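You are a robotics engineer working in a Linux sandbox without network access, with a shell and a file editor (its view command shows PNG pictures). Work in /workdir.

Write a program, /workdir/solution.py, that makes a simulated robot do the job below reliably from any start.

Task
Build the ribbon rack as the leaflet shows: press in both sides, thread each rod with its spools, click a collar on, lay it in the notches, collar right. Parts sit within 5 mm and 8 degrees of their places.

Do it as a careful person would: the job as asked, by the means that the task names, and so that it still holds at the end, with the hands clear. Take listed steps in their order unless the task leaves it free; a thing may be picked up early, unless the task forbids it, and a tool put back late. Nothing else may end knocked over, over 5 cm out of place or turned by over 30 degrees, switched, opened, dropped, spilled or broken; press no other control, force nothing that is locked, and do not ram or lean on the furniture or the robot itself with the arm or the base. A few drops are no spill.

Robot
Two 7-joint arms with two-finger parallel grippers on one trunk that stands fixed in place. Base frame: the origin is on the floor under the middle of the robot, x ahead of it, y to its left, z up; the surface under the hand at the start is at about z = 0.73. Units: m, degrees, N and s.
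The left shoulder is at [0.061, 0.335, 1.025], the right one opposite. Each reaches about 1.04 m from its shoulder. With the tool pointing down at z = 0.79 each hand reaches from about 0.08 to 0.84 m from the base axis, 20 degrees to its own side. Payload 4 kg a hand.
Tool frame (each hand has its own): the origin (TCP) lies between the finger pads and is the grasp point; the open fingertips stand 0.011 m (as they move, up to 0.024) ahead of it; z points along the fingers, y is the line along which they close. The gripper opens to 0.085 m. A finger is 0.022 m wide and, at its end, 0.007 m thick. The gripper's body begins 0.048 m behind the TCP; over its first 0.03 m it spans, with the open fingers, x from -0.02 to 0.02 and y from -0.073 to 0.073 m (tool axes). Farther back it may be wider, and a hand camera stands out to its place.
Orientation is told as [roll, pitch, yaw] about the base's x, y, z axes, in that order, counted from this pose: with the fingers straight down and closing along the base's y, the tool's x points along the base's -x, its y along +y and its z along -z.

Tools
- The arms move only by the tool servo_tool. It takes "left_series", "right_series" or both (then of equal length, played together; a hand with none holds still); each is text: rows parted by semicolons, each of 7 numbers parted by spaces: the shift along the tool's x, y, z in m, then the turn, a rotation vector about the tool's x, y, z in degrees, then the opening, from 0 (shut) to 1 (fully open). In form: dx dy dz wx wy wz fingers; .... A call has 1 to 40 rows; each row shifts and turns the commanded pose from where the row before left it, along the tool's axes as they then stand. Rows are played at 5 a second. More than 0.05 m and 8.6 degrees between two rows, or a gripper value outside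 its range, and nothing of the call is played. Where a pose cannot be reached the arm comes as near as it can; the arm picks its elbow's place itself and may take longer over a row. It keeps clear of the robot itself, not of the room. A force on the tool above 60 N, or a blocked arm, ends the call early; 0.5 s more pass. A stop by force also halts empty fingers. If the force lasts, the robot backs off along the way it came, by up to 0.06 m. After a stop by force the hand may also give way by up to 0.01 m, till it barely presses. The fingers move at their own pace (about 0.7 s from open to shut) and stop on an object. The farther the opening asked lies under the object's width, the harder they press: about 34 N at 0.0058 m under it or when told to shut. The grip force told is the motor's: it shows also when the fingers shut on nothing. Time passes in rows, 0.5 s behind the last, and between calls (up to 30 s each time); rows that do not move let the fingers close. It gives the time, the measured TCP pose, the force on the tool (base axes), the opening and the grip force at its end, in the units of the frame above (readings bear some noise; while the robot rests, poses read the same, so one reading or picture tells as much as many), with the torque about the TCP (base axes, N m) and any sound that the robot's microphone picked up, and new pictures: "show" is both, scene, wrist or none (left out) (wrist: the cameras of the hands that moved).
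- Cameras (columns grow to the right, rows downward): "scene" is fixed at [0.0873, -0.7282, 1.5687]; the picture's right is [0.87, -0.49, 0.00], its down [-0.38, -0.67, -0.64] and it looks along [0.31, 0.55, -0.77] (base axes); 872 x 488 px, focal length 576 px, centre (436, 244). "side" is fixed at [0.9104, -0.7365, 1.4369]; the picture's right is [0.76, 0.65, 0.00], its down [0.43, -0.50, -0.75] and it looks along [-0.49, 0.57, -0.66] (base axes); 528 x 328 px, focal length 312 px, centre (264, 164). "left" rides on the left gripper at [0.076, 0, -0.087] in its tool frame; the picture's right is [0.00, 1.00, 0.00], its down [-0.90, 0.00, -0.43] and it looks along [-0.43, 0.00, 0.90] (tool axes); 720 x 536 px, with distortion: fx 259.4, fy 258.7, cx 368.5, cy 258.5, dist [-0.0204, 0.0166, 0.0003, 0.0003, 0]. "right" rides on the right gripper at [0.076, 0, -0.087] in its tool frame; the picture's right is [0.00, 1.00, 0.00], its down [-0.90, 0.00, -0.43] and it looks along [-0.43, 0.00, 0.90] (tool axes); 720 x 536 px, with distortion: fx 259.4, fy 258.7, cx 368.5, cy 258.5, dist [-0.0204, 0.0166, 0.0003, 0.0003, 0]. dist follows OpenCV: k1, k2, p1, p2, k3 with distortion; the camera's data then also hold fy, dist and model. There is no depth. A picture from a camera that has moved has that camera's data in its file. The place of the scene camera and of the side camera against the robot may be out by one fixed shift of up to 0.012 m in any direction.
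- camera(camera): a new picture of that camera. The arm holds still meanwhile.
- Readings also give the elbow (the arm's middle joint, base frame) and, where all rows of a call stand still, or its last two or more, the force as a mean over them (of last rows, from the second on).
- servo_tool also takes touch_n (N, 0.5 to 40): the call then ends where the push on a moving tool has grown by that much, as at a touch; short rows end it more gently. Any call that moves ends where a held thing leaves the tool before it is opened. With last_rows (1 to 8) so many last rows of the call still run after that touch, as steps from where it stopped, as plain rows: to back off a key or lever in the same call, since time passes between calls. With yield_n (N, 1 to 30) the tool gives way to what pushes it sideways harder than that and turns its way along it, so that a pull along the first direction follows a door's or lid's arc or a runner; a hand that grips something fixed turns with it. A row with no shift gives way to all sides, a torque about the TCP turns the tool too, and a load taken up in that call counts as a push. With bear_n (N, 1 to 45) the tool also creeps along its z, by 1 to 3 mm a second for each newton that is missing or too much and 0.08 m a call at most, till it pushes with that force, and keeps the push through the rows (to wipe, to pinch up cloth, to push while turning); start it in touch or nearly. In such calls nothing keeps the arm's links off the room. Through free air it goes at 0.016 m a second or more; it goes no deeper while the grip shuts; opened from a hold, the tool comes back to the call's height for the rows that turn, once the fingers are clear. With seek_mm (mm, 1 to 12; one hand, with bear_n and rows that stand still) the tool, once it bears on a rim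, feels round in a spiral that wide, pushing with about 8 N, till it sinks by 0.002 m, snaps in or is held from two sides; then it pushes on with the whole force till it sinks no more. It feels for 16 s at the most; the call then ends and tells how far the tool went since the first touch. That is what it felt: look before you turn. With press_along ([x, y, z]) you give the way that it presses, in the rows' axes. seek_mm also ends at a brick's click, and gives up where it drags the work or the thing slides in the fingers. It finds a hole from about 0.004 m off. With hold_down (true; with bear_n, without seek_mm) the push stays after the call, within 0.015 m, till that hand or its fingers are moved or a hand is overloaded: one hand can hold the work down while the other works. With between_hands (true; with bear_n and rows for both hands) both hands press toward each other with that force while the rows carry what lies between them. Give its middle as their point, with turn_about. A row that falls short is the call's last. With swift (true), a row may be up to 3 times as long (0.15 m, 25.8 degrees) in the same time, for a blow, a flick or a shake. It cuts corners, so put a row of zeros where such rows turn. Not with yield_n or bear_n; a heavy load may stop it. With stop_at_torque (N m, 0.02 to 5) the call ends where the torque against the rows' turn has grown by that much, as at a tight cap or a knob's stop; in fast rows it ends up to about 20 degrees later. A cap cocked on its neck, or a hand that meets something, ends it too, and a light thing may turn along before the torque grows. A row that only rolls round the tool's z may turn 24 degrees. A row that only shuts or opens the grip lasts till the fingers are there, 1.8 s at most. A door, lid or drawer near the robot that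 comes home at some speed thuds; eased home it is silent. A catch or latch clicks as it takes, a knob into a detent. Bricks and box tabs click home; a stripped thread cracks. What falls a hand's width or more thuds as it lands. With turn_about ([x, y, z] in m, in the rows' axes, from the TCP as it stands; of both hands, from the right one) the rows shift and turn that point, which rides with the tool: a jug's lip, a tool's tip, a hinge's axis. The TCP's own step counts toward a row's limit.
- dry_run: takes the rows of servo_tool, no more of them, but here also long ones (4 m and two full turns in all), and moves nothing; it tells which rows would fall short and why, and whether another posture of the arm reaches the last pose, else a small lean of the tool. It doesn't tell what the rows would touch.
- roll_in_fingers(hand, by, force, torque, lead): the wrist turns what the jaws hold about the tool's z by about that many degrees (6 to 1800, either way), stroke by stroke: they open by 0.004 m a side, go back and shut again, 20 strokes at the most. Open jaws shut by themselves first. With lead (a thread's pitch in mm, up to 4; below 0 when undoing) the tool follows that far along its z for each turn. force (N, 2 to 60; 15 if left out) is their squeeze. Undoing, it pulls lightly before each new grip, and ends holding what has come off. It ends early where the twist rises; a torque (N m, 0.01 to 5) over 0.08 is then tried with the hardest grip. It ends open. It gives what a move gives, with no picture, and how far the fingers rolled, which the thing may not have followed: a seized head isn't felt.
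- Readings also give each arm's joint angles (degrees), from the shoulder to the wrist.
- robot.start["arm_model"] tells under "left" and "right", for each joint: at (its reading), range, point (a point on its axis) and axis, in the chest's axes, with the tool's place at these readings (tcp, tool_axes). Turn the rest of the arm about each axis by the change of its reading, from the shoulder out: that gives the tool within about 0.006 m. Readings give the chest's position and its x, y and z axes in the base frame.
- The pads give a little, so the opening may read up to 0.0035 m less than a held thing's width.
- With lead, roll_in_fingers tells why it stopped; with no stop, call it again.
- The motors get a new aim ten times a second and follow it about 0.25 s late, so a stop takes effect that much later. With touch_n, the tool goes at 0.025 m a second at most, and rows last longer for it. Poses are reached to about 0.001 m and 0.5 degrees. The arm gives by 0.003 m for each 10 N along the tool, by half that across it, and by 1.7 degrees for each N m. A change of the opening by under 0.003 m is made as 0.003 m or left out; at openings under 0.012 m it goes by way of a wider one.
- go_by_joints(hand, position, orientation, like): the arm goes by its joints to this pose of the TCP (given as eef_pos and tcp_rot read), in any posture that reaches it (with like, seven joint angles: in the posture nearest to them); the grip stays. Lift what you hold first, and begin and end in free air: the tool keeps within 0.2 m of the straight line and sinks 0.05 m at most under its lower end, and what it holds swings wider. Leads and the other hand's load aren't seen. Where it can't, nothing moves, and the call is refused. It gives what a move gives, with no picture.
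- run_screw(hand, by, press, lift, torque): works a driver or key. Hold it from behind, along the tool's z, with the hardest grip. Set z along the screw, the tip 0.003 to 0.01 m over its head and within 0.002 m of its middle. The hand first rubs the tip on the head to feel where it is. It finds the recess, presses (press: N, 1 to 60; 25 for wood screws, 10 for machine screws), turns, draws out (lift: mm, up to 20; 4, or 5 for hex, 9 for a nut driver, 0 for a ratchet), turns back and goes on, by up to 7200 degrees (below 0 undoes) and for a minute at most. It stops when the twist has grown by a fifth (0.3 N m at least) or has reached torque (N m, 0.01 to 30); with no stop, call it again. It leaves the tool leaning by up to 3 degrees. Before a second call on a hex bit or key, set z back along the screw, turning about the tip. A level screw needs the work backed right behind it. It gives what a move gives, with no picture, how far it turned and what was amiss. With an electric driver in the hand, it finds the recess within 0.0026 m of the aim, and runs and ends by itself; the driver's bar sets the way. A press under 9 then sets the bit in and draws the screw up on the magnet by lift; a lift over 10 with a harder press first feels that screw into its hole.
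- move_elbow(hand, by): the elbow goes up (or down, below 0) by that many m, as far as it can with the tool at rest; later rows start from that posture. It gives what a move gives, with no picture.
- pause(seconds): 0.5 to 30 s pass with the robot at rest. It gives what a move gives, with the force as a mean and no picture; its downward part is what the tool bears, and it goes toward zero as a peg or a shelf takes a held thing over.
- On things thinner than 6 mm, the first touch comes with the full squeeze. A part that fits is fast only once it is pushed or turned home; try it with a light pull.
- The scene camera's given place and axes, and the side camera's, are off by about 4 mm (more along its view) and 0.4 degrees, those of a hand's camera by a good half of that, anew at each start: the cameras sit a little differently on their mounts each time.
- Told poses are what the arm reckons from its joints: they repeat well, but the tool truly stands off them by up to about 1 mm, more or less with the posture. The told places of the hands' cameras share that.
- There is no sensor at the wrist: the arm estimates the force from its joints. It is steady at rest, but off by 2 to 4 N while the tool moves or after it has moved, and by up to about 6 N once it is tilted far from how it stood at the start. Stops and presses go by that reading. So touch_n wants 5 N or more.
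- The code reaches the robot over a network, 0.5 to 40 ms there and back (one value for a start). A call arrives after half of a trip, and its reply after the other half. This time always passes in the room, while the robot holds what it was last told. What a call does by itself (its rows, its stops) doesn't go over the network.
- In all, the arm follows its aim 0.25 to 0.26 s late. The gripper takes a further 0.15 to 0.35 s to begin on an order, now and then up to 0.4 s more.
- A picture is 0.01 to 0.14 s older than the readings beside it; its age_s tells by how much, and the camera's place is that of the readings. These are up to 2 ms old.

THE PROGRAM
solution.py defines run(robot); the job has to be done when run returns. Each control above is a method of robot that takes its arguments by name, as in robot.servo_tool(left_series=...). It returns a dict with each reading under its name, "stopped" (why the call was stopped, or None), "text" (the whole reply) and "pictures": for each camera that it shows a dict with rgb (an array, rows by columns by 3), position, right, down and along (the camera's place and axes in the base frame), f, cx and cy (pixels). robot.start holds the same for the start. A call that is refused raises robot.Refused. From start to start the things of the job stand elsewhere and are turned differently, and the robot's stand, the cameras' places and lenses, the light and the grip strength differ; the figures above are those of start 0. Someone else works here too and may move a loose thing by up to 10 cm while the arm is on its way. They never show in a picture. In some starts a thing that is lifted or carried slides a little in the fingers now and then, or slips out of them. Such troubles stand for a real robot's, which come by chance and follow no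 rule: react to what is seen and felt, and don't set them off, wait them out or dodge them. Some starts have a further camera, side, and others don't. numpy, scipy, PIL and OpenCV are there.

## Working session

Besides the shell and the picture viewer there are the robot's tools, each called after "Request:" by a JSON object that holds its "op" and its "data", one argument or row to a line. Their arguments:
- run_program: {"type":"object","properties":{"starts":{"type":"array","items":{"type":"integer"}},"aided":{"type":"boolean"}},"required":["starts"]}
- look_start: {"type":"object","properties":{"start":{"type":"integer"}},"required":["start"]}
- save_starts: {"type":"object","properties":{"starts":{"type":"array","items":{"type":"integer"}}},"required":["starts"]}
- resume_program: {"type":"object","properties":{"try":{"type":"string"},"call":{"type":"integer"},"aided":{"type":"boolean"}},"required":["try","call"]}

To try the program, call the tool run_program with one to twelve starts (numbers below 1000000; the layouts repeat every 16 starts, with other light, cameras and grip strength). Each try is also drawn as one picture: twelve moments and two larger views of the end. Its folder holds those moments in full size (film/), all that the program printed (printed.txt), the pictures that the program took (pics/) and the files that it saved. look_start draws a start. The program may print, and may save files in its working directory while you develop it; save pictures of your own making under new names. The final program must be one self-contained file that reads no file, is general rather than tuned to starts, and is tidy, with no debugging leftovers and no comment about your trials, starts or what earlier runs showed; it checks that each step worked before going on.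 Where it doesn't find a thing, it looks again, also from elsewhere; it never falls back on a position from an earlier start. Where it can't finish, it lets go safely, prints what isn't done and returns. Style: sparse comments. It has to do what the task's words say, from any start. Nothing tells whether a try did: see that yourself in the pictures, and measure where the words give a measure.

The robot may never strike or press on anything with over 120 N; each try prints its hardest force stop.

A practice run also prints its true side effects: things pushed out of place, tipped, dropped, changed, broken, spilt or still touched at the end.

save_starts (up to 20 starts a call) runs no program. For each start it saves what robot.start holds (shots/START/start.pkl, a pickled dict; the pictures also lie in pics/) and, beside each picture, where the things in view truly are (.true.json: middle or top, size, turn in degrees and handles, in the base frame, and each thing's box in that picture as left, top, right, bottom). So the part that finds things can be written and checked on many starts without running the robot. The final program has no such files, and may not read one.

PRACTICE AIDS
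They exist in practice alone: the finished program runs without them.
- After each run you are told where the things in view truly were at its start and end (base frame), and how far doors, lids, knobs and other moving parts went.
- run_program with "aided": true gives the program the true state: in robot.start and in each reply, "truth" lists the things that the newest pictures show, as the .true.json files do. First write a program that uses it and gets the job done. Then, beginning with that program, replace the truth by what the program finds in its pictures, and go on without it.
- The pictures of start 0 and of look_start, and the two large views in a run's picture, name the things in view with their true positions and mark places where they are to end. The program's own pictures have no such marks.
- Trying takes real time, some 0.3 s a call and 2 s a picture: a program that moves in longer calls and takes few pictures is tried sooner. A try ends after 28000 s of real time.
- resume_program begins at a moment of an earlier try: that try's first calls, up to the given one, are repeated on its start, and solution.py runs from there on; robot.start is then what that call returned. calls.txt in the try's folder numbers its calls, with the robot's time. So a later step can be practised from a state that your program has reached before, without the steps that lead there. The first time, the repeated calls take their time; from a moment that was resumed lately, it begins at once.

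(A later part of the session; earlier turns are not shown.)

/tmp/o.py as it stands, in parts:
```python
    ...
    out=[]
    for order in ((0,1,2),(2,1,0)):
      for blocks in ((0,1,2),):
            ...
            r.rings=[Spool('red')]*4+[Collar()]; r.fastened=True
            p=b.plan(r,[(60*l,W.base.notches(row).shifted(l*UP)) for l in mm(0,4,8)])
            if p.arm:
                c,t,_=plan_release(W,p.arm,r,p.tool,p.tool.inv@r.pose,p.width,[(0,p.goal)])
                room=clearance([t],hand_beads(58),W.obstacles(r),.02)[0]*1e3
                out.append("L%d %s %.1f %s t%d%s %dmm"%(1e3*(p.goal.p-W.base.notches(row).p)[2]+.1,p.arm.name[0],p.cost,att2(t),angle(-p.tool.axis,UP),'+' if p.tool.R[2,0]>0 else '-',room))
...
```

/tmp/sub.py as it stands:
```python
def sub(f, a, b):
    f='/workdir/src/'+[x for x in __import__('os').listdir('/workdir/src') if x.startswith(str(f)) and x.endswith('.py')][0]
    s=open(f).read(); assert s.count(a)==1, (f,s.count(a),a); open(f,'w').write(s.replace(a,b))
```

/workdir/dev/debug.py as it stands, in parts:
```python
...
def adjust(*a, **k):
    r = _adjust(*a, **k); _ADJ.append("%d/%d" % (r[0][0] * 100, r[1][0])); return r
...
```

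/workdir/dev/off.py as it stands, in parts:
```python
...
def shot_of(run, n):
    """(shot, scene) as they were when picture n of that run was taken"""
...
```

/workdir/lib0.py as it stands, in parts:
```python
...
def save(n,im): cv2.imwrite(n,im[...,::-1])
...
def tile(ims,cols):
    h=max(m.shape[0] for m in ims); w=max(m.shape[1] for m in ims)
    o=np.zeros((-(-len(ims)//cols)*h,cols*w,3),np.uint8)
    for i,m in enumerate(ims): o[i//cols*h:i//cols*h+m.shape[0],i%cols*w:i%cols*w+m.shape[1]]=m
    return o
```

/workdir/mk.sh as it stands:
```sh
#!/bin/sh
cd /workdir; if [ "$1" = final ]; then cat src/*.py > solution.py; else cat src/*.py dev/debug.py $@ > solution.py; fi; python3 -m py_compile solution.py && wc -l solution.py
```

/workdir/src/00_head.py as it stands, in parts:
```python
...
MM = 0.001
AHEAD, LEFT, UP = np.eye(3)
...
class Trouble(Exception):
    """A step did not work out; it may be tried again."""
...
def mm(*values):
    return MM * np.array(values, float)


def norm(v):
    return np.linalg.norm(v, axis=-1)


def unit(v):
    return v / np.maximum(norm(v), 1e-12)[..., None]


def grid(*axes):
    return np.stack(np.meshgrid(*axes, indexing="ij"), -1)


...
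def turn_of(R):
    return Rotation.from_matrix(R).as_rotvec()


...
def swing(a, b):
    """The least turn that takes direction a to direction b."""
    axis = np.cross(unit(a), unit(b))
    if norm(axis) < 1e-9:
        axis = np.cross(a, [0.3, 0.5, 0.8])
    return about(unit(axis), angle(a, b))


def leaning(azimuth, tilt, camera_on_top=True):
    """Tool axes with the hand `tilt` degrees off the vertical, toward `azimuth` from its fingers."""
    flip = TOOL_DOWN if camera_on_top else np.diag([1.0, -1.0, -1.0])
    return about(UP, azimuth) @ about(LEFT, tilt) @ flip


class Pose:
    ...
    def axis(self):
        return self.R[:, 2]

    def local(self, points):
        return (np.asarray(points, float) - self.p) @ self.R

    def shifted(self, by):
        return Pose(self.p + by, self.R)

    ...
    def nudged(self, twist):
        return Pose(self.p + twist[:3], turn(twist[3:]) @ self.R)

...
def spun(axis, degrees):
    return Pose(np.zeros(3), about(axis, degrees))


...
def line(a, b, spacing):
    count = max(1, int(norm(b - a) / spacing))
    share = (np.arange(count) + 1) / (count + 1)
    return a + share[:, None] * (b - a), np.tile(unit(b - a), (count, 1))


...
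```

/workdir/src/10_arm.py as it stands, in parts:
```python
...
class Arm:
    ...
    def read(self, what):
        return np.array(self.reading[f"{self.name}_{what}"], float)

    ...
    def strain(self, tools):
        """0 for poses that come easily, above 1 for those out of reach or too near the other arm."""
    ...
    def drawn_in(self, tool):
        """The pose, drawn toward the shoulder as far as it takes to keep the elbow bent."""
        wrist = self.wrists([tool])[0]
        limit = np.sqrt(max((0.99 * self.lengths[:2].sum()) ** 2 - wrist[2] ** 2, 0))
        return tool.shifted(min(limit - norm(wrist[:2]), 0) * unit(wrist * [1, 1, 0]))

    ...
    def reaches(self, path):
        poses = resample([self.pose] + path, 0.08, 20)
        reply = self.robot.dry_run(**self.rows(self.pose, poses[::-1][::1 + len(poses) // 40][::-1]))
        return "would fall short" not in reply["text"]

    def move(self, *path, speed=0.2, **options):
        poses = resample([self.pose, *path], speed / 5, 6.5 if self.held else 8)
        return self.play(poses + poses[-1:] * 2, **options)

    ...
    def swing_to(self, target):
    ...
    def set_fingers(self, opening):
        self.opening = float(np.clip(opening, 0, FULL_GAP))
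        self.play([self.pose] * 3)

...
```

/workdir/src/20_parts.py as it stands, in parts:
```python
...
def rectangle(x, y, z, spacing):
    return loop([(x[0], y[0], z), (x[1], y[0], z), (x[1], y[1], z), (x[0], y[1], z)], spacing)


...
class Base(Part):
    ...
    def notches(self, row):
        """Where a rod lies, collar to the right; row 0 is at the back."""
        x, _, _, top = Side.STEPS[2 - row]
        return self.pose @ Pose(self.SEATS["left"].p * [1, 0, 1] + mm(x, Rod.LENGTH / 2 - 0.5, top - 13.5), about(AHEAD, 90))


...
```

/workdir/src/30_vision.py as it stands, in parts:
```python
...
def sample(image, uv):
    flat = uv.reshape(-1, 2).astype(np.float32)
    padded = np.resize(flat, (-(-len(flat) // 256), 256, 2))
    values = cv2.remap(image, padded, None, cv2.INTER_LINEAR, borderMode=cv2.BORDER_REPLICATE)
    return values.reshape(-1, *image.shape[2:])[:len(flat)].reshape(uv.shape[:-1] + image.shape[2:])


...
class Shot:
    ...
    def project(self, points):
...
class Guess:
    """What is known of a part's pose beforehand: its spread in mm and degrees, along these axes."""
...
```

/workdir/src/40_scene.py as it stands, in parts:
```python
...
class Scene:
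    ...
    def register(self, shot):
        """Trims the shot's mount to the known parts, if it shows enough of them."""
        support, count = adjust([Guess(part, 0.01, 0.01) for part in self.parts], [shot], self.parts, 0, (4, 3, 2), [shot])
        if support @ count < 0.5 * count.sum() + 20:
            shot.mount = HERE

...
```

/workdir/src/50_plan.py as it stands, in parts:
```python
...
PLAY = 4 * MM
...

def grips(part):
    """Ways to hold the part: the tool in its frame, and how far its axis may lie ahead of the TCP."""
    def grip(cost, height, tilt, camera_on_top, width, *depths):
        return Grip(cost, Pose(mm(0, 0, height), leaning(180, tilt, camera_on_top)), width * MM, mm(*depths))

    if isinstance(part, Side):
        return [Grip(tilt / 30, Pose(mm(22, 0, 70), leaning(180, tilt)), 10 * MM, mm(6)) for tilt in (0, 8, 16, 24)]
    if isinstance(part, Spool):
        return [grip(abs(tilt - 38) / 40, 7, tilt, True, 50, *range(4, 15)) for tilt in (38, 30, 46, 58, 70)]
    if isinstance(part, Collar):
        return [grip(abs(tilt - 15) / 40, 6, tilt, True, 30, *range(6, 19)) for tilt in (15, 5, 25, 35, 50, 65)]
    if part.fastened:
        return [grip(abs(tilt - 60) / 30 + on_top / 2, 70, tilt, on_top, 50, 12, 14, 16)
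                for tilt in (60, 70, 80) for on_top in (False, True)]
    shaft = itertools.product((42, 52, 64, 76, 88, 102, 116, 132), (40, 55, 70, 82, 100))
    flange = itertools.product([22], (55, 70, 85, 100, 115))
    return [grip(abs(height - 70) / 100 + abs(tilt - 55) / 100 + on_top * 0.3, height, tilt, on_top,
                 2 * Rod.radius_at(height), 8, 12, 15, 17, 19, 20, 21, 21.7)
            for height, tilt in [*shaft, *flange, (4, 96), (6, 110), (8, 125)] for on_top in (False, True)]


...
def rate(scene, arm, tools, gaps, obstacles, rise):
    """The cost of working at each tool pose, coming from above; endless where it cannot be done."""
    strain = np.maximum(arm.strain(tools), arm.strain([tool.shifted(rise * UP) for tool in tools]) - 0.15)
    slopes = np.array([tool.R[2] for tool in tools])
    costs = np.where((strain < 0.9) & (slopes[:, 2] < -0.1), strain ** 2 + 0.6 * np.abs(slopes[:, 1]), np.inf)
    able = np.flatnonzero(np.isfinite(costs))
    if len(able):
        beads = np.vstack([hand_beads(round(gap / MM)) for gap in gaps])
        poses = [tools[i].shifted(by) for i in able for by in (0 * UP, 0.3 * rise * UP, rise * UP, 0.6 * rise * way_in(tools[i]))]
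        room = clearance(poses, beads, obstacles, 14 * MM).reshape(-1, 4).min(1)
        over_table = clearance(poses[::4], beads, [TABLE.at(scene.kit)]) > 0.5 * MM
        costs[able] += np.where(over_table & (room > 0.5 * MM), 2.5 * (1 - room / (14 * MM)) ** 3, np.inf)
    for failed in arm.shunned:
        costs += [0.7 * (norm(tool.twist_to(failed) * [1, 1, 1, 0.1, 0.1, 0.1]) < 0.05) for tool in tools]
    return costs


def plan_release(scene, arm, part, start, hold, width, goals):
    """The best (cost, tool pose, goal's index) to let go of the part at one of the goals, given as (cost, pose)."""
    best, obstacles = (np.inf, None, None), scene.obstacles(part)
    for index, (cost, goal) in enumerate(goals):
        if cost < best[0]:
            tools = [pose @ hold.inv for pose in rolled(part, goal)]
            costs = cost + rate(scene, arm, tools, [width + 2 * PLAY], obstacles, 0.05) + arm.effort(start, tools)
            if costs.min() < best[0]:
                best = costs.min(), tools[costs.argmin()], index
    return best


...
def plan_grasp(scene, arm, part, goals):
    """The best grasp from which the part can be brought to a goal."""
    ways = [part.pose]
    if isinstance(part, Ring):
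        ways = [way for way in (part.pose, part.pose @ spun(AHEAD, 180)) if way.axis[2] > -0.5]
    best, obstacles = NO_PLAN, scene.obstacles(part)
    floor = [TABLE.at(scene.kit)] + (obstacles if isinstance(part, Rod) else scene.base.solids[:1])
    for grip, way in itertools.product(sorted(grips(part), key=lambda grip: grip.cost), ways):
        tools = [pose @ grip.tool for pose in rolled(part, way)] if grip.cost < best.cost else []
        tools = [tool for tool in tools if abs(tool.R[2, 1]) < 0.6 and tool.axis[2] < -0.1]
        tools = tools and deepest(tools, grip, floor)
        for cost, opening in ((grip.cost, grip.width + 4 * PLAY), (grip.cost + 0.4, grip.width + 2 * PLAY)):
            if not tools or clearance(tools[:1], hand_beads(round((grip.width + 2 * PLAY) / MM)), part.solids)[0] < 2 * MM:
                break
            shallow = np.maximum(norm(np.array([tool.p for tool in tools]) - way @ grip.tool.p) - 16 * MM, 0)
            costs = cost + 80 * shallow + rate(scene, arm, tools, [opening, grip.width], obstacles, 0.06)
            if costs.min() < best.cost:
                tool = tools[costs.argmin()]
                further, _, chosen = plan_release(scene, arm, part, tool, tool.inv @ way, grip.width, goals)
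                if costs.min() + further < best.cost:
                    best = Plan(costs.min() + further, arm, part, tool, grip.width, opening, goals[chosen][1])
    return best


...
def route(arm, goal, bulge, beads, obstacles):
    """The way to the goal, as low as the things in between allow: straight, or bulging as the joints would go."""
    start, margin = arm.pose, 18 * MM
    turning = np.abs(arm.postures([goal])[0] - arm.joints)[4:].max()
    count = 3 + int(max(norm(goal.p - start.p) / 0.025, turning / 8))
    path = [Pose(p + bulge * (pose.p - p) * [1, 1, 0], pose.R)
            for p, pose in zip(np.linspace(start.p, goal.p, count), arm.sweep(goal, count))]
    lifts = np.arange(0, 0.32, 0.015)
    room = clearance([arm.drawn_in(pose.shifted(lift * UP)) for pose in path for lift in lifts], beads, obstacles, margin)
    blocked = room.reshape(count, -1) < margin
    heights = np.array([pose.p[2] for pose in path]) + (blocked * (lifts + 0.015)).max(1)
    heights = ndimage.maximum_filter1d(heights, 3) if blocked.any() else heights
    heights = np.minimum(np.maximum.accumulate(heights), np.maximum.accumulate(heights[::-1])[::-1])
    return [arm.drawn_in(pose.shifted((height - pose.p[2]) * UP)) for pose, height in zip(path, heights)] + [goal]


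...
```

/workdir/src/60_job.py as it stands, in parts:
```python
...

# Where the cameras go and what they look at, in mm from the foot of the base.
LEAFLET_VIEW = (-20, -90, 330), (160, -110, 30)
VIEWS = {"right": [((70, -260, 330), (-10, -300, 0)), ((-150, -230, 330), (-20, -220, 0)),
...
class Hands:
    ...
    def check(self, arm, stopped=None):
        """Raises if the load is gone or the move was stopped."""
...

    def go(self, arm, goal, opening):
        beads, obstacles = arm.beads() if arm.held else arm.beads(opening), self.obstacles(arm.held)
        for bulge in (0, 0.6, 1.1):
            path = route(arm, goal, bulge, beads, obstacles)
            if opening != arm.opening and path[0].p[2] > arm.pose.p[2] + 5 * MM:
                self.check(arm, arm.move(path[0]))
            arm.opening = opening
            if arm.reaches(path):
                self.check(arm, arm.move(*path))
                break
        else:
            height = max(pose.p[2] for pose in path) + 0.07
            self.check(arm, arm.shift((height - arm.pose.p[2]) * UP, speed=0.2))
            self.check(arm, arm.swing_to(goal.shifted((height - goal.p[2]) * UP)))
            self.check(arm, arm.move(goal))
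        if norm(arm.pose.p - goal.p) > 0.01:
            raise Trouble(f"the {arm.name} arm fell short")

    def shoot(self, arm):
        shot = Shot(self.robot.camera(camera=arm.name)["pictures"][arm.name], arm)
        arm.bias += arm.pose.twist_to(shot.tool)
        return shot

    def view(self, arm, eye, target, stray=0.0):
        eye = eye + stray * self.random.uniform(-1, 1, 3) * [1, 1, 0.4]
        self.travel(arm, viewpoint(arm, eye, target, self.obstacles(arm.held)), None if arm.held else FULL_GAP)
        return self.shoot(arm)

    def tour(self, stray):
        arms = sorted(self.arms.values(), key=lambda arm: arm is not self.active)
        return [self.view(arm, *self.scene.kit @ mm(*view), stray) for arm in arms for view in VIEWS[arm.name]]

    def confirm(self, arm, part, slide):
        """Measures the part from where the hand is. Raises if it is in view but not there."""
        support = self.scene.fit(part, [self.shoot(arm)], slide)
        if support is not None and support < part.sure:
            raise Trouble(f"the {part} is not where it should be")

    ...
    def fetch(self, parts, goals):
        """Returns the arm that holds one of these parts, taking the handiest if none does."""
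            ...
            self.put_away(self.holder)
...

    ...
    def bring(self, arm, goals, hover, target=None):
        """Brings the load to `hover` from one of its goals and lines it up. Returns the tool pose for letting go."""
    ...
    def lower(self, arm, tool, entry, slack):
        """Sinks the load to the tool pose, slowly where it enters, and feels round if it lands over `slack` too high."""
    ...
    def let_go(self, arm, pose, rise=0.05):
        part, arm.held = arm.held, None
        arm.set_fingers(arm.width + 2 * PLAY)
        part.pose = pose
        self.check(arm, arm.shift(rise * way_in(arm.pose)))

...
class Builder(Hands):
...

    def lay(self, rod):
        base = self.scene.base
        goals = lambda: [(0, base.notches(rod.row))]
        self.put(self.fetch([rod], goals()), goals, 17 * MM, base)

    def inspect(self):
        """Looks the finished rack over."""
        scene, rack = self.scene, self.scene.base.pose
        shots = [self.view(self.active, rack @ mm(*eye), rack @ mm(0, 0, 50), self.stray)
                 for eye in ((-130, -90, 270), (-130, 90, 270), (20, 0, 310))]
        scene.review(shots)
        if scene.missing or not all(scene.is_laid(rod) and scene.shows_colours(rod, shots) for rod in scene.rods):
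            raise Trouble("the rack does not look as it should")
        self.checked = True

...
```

```bash
cd /workdir && export OMP_NUM_THREADS=1 OPENBLAS_NUM_THREADS=1 && cp -r src /tmp/src_017 && cat > /tmp/e.py <<'E'
exec(open('/tmp/sub.py').read())
sub(50,'''        return [grip(abs(tilt - 60) / 30 + on_top / 2, 70, tilt, on_top, 50, 12, 14, 16)
                for tilt in (60, 70, 80) for on_top in (False, True)]''','''        return [grip(abs(tilt - 60) / 30 + on_top / 2 + (depth - 12) / 10, 70, tilt, on_top, 50, depth, 16)
                for tilt in (60, 70, 80, 88) for on_top in (False, True) for depth in (12, 16)]''')
sub(50,'''def grips(part):''','''def slack_gap(part, width):
    """The opening at which the fingers let go."""
    return width + (5 * MM if isinstance(part, Rod) and part.fastened else 2 * PLAY)


def grips(part):''')
sub(50,'rate(scene, arm, tools, [width + 2 * PLAY], obstacles, 0.05)','rate(scene, arm, tools, [slack_gap(part, width)], obstacles, 0.05)')
sub(50,'(slopes[:, 2] < -0.1)','(slopes[:, 2] < -0.02)')
sub(50,'tool.axis[2] < -0.1]','tool.axis[2] < -0.02]')
sub(60,'arm.set_fingers(arm.width + 2 * PLAY)','arm.set_fingers(slack_gap(part, arm.width))')
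E
python3 /tmp/e.py && sed -i 's/for order in ((0,1,2),(2,1,0)):/for order in ((0,1,2),):/; s/mm(0,4,8)/mm(0,4,8,12)/; s/hand_beads(58)/hand_beads(55)/' /tmp/o.py && time python3 /tmp/o.py
```

```text
0 0.52 -0.15 L0 r 0.3 roll+0 t60- 20mm     L0 l 2.0 roll-53 t70- 9mm     L12 l 3.2 roll-35 t60+ 7mm    ||
1 0.48 -0.05 L0 r 0.3 roll+0 t59- 20mm     L0 l 1.8 roll-54 t70- 9mm     L0 l 2.5 roll-42 t69- 7mm     ||
2 0.52 0.05 L0 l 0.3 roll+0 t60- 20mm     L0 l 1.2 roll-54 t69- 9mm     L0 l 1.3 roll-48 t59- 6mm     ||
3 0.48 -0.05 L0 r 0.3 roll+0 t60- 20mm     L0 l 1.8 roll-53 t70- 9mm     L0 l 2.5 roll-41 t69- 7mm     ||
4 0.58 -0.05 L0 r 0.3 roll+0 t59- 20mm     L0 l 1.4 roll-60 t70- 9mm     L4 l 1.7 roll-54 t59- 8mm     ||
5 0.57 -0.15 L0 r 0.3 roll+0 t59- 20mm     L0 l 1.9 roll-59 t70- 9mm     L0 l 2.1 roll-47 t59+ 6mm     ||
6 0.67 -0.05 L0 r 0.4 roll-5 t60- 20mm     L0 l 1.7 roll-53 t70+ 9mm     L0 l 1.6 roll-47 t60+ 6mm     ||
7 0.58 0.05 L0 r 0.3 roll+0 t59- 20mm     L0 l 1.3 roll-60 t69- 9mm     L4 l 1.3 roll-54 t59- 8mm     ||
8 0.57 0.00 L0 r 0.3 roll+0 t60- 20mm     L0 l 1.3 roll-60 t70- 9mm     L4 l 1.5 roll-54 t59- 8mm     ||
9 0.63 0.05 L0 r 0.3 roll+0 t59- 20mm     L0 l 1.3 roll-60 t70- 9mm     L4 l 1.5 roll-54 t59- 8mm     ||
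10 0.52 -0.15 L0 r 0.3 roll+0 t59- 20mm     L0 l 2.0 roll-53 t70- 9mm     L12 l 3.2 roll-36 t59+ 7mm    ||
11 0.57 -0.10 L0 r 0.3 roll+0 t59- 20mm     L0 l 1.6 roll-59 t70- 9mm     L4 l 2.0 roll-53 t60- 8mm     ||
12 0.62 -0.15 L0 r 0.3 roll+0 t59- 20mm     L0 l 1.7 roll-53 t70+ 9mm     L4 l 1.9 roll-53 t59+ 8mm     ||
13 0.57 -0.10 L0 r 0.3 roll+0 t59- 20mm     L0 l 1.6 roll-59 t70- 9mm     L4 l 1.9 roll-53 t59- 8mm     ||
14 0.48 -0.15 L0 r 0.3 roll+0 t60- 20mm     L4 l 3.2 roll-41 t59+ 4mm     L12 l 4.4 roll-29 t79+ 6mm    ||
15 0.58 -0.05 L0 r 0.3 roll+0 t59- 20mm     L0 l 1.4 roll-59 t70- 9mm     L4 l 1.7 roll-53 t59- 8mm     ||
real	1m15.954s
user	1m12.654s
sys	0m3.264s
```

```bash
cd /workdir && export OMP_NUM_THREADS=1 OPENBLAS_NUM_THREADS=1 && cat > /tmp/e.py <<'E'
exec(open('/tmp/sub.py').read())
s=open('/workdir/src/60_job.py').read()
old=s[s.index('    def go(self, arm, goal, opening):'):s.index('    def shoot(self, arm):')]
sub(60,old,'''    def go(self, arm, goal, opening):
        if not self.follow_route(arm, goal, opening):
            self.unwind(arm, goal)
            self.follow_route(arm, goal, opening)
        if norm(arm.pose.p - goal.p) > 0.01:
            raise Trouble(f"the {arm.name} arm fell short")

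    def follow_route(self, arm, goal, opening):
        """Goes by the first route that the arm can keep to. Returns whether there is one."""
        beads, obstacles = arm.beads() if arm.held else arm.beads(opening), self.obstacles(arm.held)
        for bulge in (0, 0.6, 1.1):
            path = route(arm, goal, bulge, beads, obstacles)
            if opening != arm.opening and path[0].p[2] > arm.pose.p[2] + 5 * MM:
                self.check(arm, arm.move(path[0]))
            arm.opening = opening
            if arm.reaches(path):
                self.check(arm, arm.move(*path, speed=0.1 if arm.held else 0.2))
                return True
        return False

    def unwind(self, arm, goal):
        """Rises clear of the kit and swings into the plain posture, over the goal if it can."""
        raised = lambda pose: arm.drawn_in(pose.shifted(max(CLEAR_HEIGHT - pose.p[2], 0) * UP))
        self.check(arm, arm.move(arm.pose.shifted(0.03 * UP), raised(arm.pose), speed=0.1))
        ahead = Pose([*arm.shoulder[:2] + 0.45 * unit(arm.pose.p - arm.shoulder)[:2], CLEAR_HEIGHT], leaning(180, 0))
        for pose in (raised(goal), arm.pose, ahead, ahead @ spun(UP, 90), ahead @ spun(UP, -90)):
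            if arm.pose.p[2] > CLEAR_HEIGHT - 0.08 and arm.strain([pose])[0] < 1 and not arm.swing_to(pose):
                break
        self.check(arm)

''')
sub(60,'''LEAFLET_VIEW =''','''LEAFLET_VIEW =''')
sub(60,'''# Where the cameras go''','''CLEAR_HEIGHT = 1.03

# Where the cameras go''')
s=open('/workdir/src/60_job.py').read()
old=s[s.index('    def lay(self, rod):'):s.index('    def inspect(self):')]
sub(60,old,'''    def lay(self, rod):
        """Lowers the rod into its notches; where the fingers lack room, it sinks the last bit by itself."""
        base = self.scene.base
        goals = lambda: [(60 * lift, base.notches(rod.row).shifted(lift * UP)) for lift in mm(0, 4, 8, 12)]
        arm = self.fetch([rod], goals())
        entry = lambda tool: base.notches(rod.row).p[2] + 18 * MM - (tool @ arm.hold).p[2]
        tool = self.bring(arm, goals, lambda tool: (entry(tool) + 0.017) * UP, base)
        self.lower(arm, tool, entry(tool), 0.6 * entry(tool))
        self.let_go(arm, base.notches(rod.row))
        self.confirm(arm, rod, 4 * MM)

''')
sub(50,'''    """The way to the goal, as low as the things in between allow: straight, or bulging as the joints would go."""''','''    """The way to the goal, as low as the things in between allow: straight, or bulging as the joints would go.
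    Midway the tool comes upright if that spares the arm."""''')
sub(50,'''    lifts = np.arange(0, 0.32, 0.015)
''','''    arch = np.sin(np.linspace(0, np.pi, count))
    paths = [[pose.nudged(np.r_[0, 0, 0, upright * share * turn_of(swing(pose.axis, -UP))]) for pose, share in zip(path, arch)]
             for upright in (0, 0.5, 1)]
    path = min(paths, key=lambda path: max(arm.strain(path).max(), 0.9))
    lifts = np.arange(0, 0.32, 0.015)
''')
E
python3 /tmp/e.py; grep "shot" runs/017_start62/log.txt | sed -n '88,91p' | cut -c1-60;  python3 dev/resume.py 017_start62 90
```

```text
 985.9   shot 87 left bias [-1.1  0.9 -0.5] j [ -6.  37. -35
 996.5   shot 88 left bias [-1.2  0.9 -0.4] j [ -8.  54. -37
1005.9   shot 89 left bias [-0.8  0.6 -0.5] j [-11.  53. -37
1030.5   shot 90 left bias [-0.6  0.7  0.1] j [-10.  22. -49
2004 solution.py
call 578
```

Request:
{"op": "resume_program", "data": {
  "try": "017_start62",
  "call": 578
}}

```text
start 62: the program ran to its end; ended at 1079 s after 29 calls; force stops 0; side effects: none; picture: runs/019_start62/film.png
truly, at the start (base frame, m): spool rod middle [0.446, -0.081, 0.765], turned -138.0 degrees; red ribbon spool middle [0.464, -0.4, 0.75], turned -90.0 degrees; gold ribbon spool middle [0.461, 0.229, 0.75], turned 10.0 degrees; green ribbon spool middle [0.445, -0.561, 0.75], turned 136.0 degrees; white ribbon spool middle [0.668, 0.126, 0.75], turned -178.0 degrees; spool rod middle [0.469, -0.015, 0.815], turned -91.0 degrees; blue ribbon spool middle [0.369, 0.12, 0.75], turned -90.0 degrees; white ribbon spool middle [0.298, -0.474, 0.75], turned -117.0 degrees; pink ribbon spool middle [0.369, 0.205, 0.75], turned -90.0 degrees; red ribbon spool middle [0.565, 0.28, 0.75], turned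 -123.0 degrees; spool rod middle [0.475, -0.041, 0.766], turned -40.0 degrees; green ribbon spool middle [0.464, 0.12, 0.75], turned -90.0 degrees; pink ribbon spool middle [0.355, -0.386, 0.75], turned -69.0 degrees; gold ribbon spool middle [0.558, -0.57, 0.75], turned -178.0 degrees; blue ribbon spool middle [0.581, -0.393, 0.75], turned -75.0 degrees; stepped rack side middle [0.479, -0.275, 0.787], turned -90.0 degrees
truly, at the end (base frame, m): spool rod middle [0.418, -0.15, 0.797], turned 0.0 degrees; red ribbon spool middle [0.418, -0.114, 0.796], turned 0.0 degrees; gold ribbon spool middle [0.418, -0.137, 0.796], turned 0.0 degrees; green ribbon spool middle [0.419, -0.159, 0.796], turned 180.0 degrees; white ribbon spool middle [0.48, -0.137, 0.812], turned -180.0 degrees; spool rod middle [0.48, -0.149, 0.813], turned 0.0 degrees; blue ribbon spool middle [0.542, -0.182, 0.828], turned 0.0 degrees; white ribbon spool middle [0.418, -0.181, 0.796], turned 0.0 degrees; pink ribbon spool middle [0.542, -0.138, 0.828], turned 0.0 degrees; red ribbon spool middle [0.48, -0.181, 0.812], turned 0.0 degrees; spool rod middle [0.542, -0.15, 0.829], turned 0.0 degrees; green ribbon spool middle [0.542, -0.114, 0.828], turned 0.0 degrees; pink ribbon spool middle [0.48, -0.159, 0.812], turned 0.0 degrees; gold ribbon spool middle [0.542, -0.16, 0.828], turned 0.0 degrees; blue ribbon spool middle [0.479, -0.114, 0.812], turned 0.0 degrees; stepped rack side middle [0.48, -0.088, 0.795], turned -90.0 degrees
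OK []
```

```bash
cd /workdir && cut -c1-200 runs/019_start62/log.txt
```

```text
1031.5 LAY rod
1031.5   TAKE rod [ 93.1 135.2  76.9] 4.33 left az78 tilt79 cam+1.0 in part [ 3.3 15.4 72.8] open 66
1038.9   shot 0 left bias [-1.   0.7 -0.4] j [ 22.  82. -55.  75. -28.  56. 120.]
1038.9   fit rod 71/158 moved [ 1.1  0.2 -0.2] tilt 0.0
1053.2   shot 1 left bias [-1.   0.9 -0.6] j [-71.  49.   2.  78.  36.  58.  -2.]
1053.2   fit base 72/194 moved [-0.2  0.6 -0.2] tilt 0.1
1053.2   measure az199 tilt31 cam-0.1 hold [-0.3  0.2  0.5] [ 0.  -1.   0.2] gap 49.7 supports 21/93 22/88 29/82 22/84 27/77 16/86 72/194
1057.5      left [-66.2  -1.5  96.1] F [ 0.1  0.  -1.2] gap 49.7 
1059.6      left [-66.1  -0.5  85.6] F [ 0.1  1.  -1.7] gap 49.7 
1060.9      left [-65.9  -0.4  81.1] F [-0.8 -1.  -1.4] gap 49.7 
1060.9   lower None
1064.2   shot 2 left bias [-1.   0.8 -0.5] j [-73.  46.   2.  81.  36.  58.  -5.]
1064.2   fit rod 58/266 moved [ 0.1 -0.8 -0.6] tilt 90.2
1064.2 INSPECT
1067.4   shot 3 left bias [-0.8  0.7 -0. ] j [-56.  54. -19.  41.  30.  92.  81.]
1069.9   shot 4 left bias [-0.4  0.8 -0.1] j [-21.  27. -38.  99.  33.  34. 107.]
1073.0   shot 5 left bias [-0.8  1.1 -0.5] j [-28.  53. -28.  44.   9.  87.  74.]
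1073.0   review 48/44 25/36 63/44 72/872 58/894 56/880 60/860 lost
1073.0 WITHDRAW
1079.0 END [] cpu 8
```

```bash
cd /workdir && export OMP_NUM_THREADS=1 OPENBLAS_NUM_THREADS=1 && cat > /tmp/a.py <<'E'
exec(open('/workdir/dev/off.py').read())
print(cv2.__version__, sample(np.random.rand(50,50,6).astype(np.float32),np.random.rand(7,3,2)*40).shape)
ims=[]
for run,n in (('017_start62',94),('017_start62',95),('017_start62',99)):
    s,W=shot_of(run,n)
    pts=W.kit@(grid(np.arange(110,-110,-.5),np.arange(-95,-205,-.25),[14])[:,:,0]*MM)
    im=np.clip(sample(s.image,s.project(pts)),0,255).astype(np.uint8).copy()
    for y in range(-100,-201,-10): cv2.line(im,(int((-95-y)*4),0),(int((-95-y)*4),20 if y%50 else 40),(255,0,0),1)
    print(W.kit.local(s.pose.p)*1e3)
    ims.append(im)
save('/workdir/v/x.png',tile(ims,3))
E
python3 /tmp/a.py
```

```text
4.12.0 (7, 3, 6)
[  91.12 -236.95  322.4 ]
[-130.19 -205.65  342.09]
[-144.84 -234.9   350.01]
```

View /workdir/v/x.png

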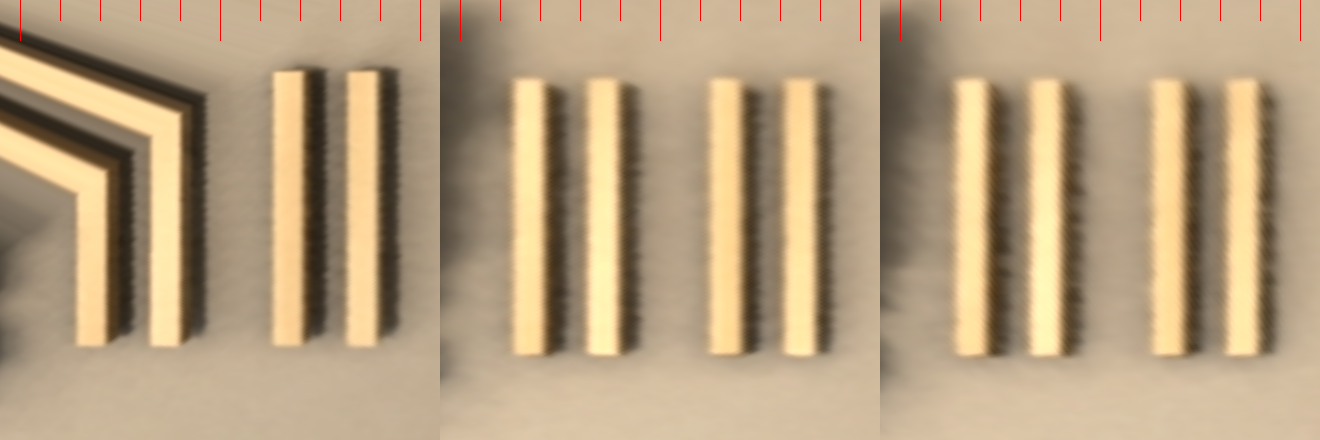

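```bash
cd /workdir && export OMP_NUM_THREADS=1 OPENBLAS_NUM_THREADS=1 && cat > /tmp/a.py <<'E'
exec(open('/workdir/dev/off.py').read())
for run,ns in (('017_start62',range(94,98)),('017_start61',range(72,80))):
  S=[]
  for n in ns:
    s,W=shot_of(run,n); W.register(s); S.append(s)
  for y in (-115.5,-134.5,-165.5,-184.5):
    for w,l in ((4,70),(4,68),(3.6,69),(4.4,69)):
      class Strip(Part):
        marks=rectangle((-l,l),(-w,w),0,2.5)
      p=Strip(W.kit@Pose(mm(3.75,y,8)))
      r=adjust([Guess(p,3,(.05,.05,1))],S,[],0,(3,2,1.5))
      print(y,w,l,W.kit.local(p.pose.p)*1e3,r[0],end=' | ')
    print()
E
python3 /tmp/a.py
```

```text
-115.5 4 70 [   2.66 -115.89    9.29] [0.91] | -115.5 4 68 [   3.27 -115.89    9.31] [0.91] | -115.5 3.6 69 [   3.52 -115.97    9.24] [0.92] | -115.5 4.4 69 [   3.42 -115.69    9.44] [0.83] | 
-134.5 4 70 [   2.79 -134.68    9.22] [0.97] | -134.5 4 68 [   3.05 -134.68    9.25] [0.96] | -134.5 3.6 69 [   3.63 -134.73    9.2 ] [0.98] | -134.5 4.4 69 [   3.57 -134.48    9.37] [0.95] | 
-165.5 4 70 [   4.13 -165.9     9.2 ] [0.97] | -165.5 4 68 [   4.66 -165.9     9.22] [0.96] | -165.5 3.6 69 [   4.02 -165.9     9.25] [0.97] | -165.5 4.4 69 [   4.   -165.99    9.03] [0.96] | 
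-184.5 4 70 [   4.23 -184.72    9.25] [0.97] | -184.5 4 68 [   4.42 -184.72    9.28] [0.96] | -184.5 3.6 69 [   3.91 -184.71    9.32] [0.97] | -184.5 4.4 69 [   3.91 -184.79    9.15] [0.96] | 
-115.5 4 70 [   3.88 -115.48    8.82] [0.49] | -115.5 4 68 [   5.83 -115.48    8.83] [0.49] | -115.5 3.6 69 [   4.76 -115.55    8.94] [0.48] | -115.5 4.4 69 [   4.89 -115.48    8.8 ] [0.5] | 
-134.5 4 70 [   3.57 -134.14    8.76] [0.59] | -134.5 4 68 [   5.51 -134.13    8.78] [0.57] | -134.5 3.6 69 [   4.45 -134.16    8.88] [0.6] | -134.5 4.4 69 [   4.47 -134.15    8.8 ] [0.57] | 
-165.5 4 70 [   3.73 -165.45    8.5 ] [0.68] | -165.5 4 68 [   5.56 -165.46    8.51] [0.67] | -165.5 3.6 69 [   4.39 -165.48    8.64] [0.68] | -165.5 4.4 69 [   4.49 -165.45    8.41] [0.67] | 
-184.5 4 70 [   3.9  -184.18    8.61] [0.75] | -184.5 4 68 [   5.71 -184.19    8.61] [0.74] | -184.5 3.6 69 [   4.62 -184.16    8.68] [0.76] | -184.5 4.4 69 [   4.73 -184.2     8.6 ] [0.75] | 
```

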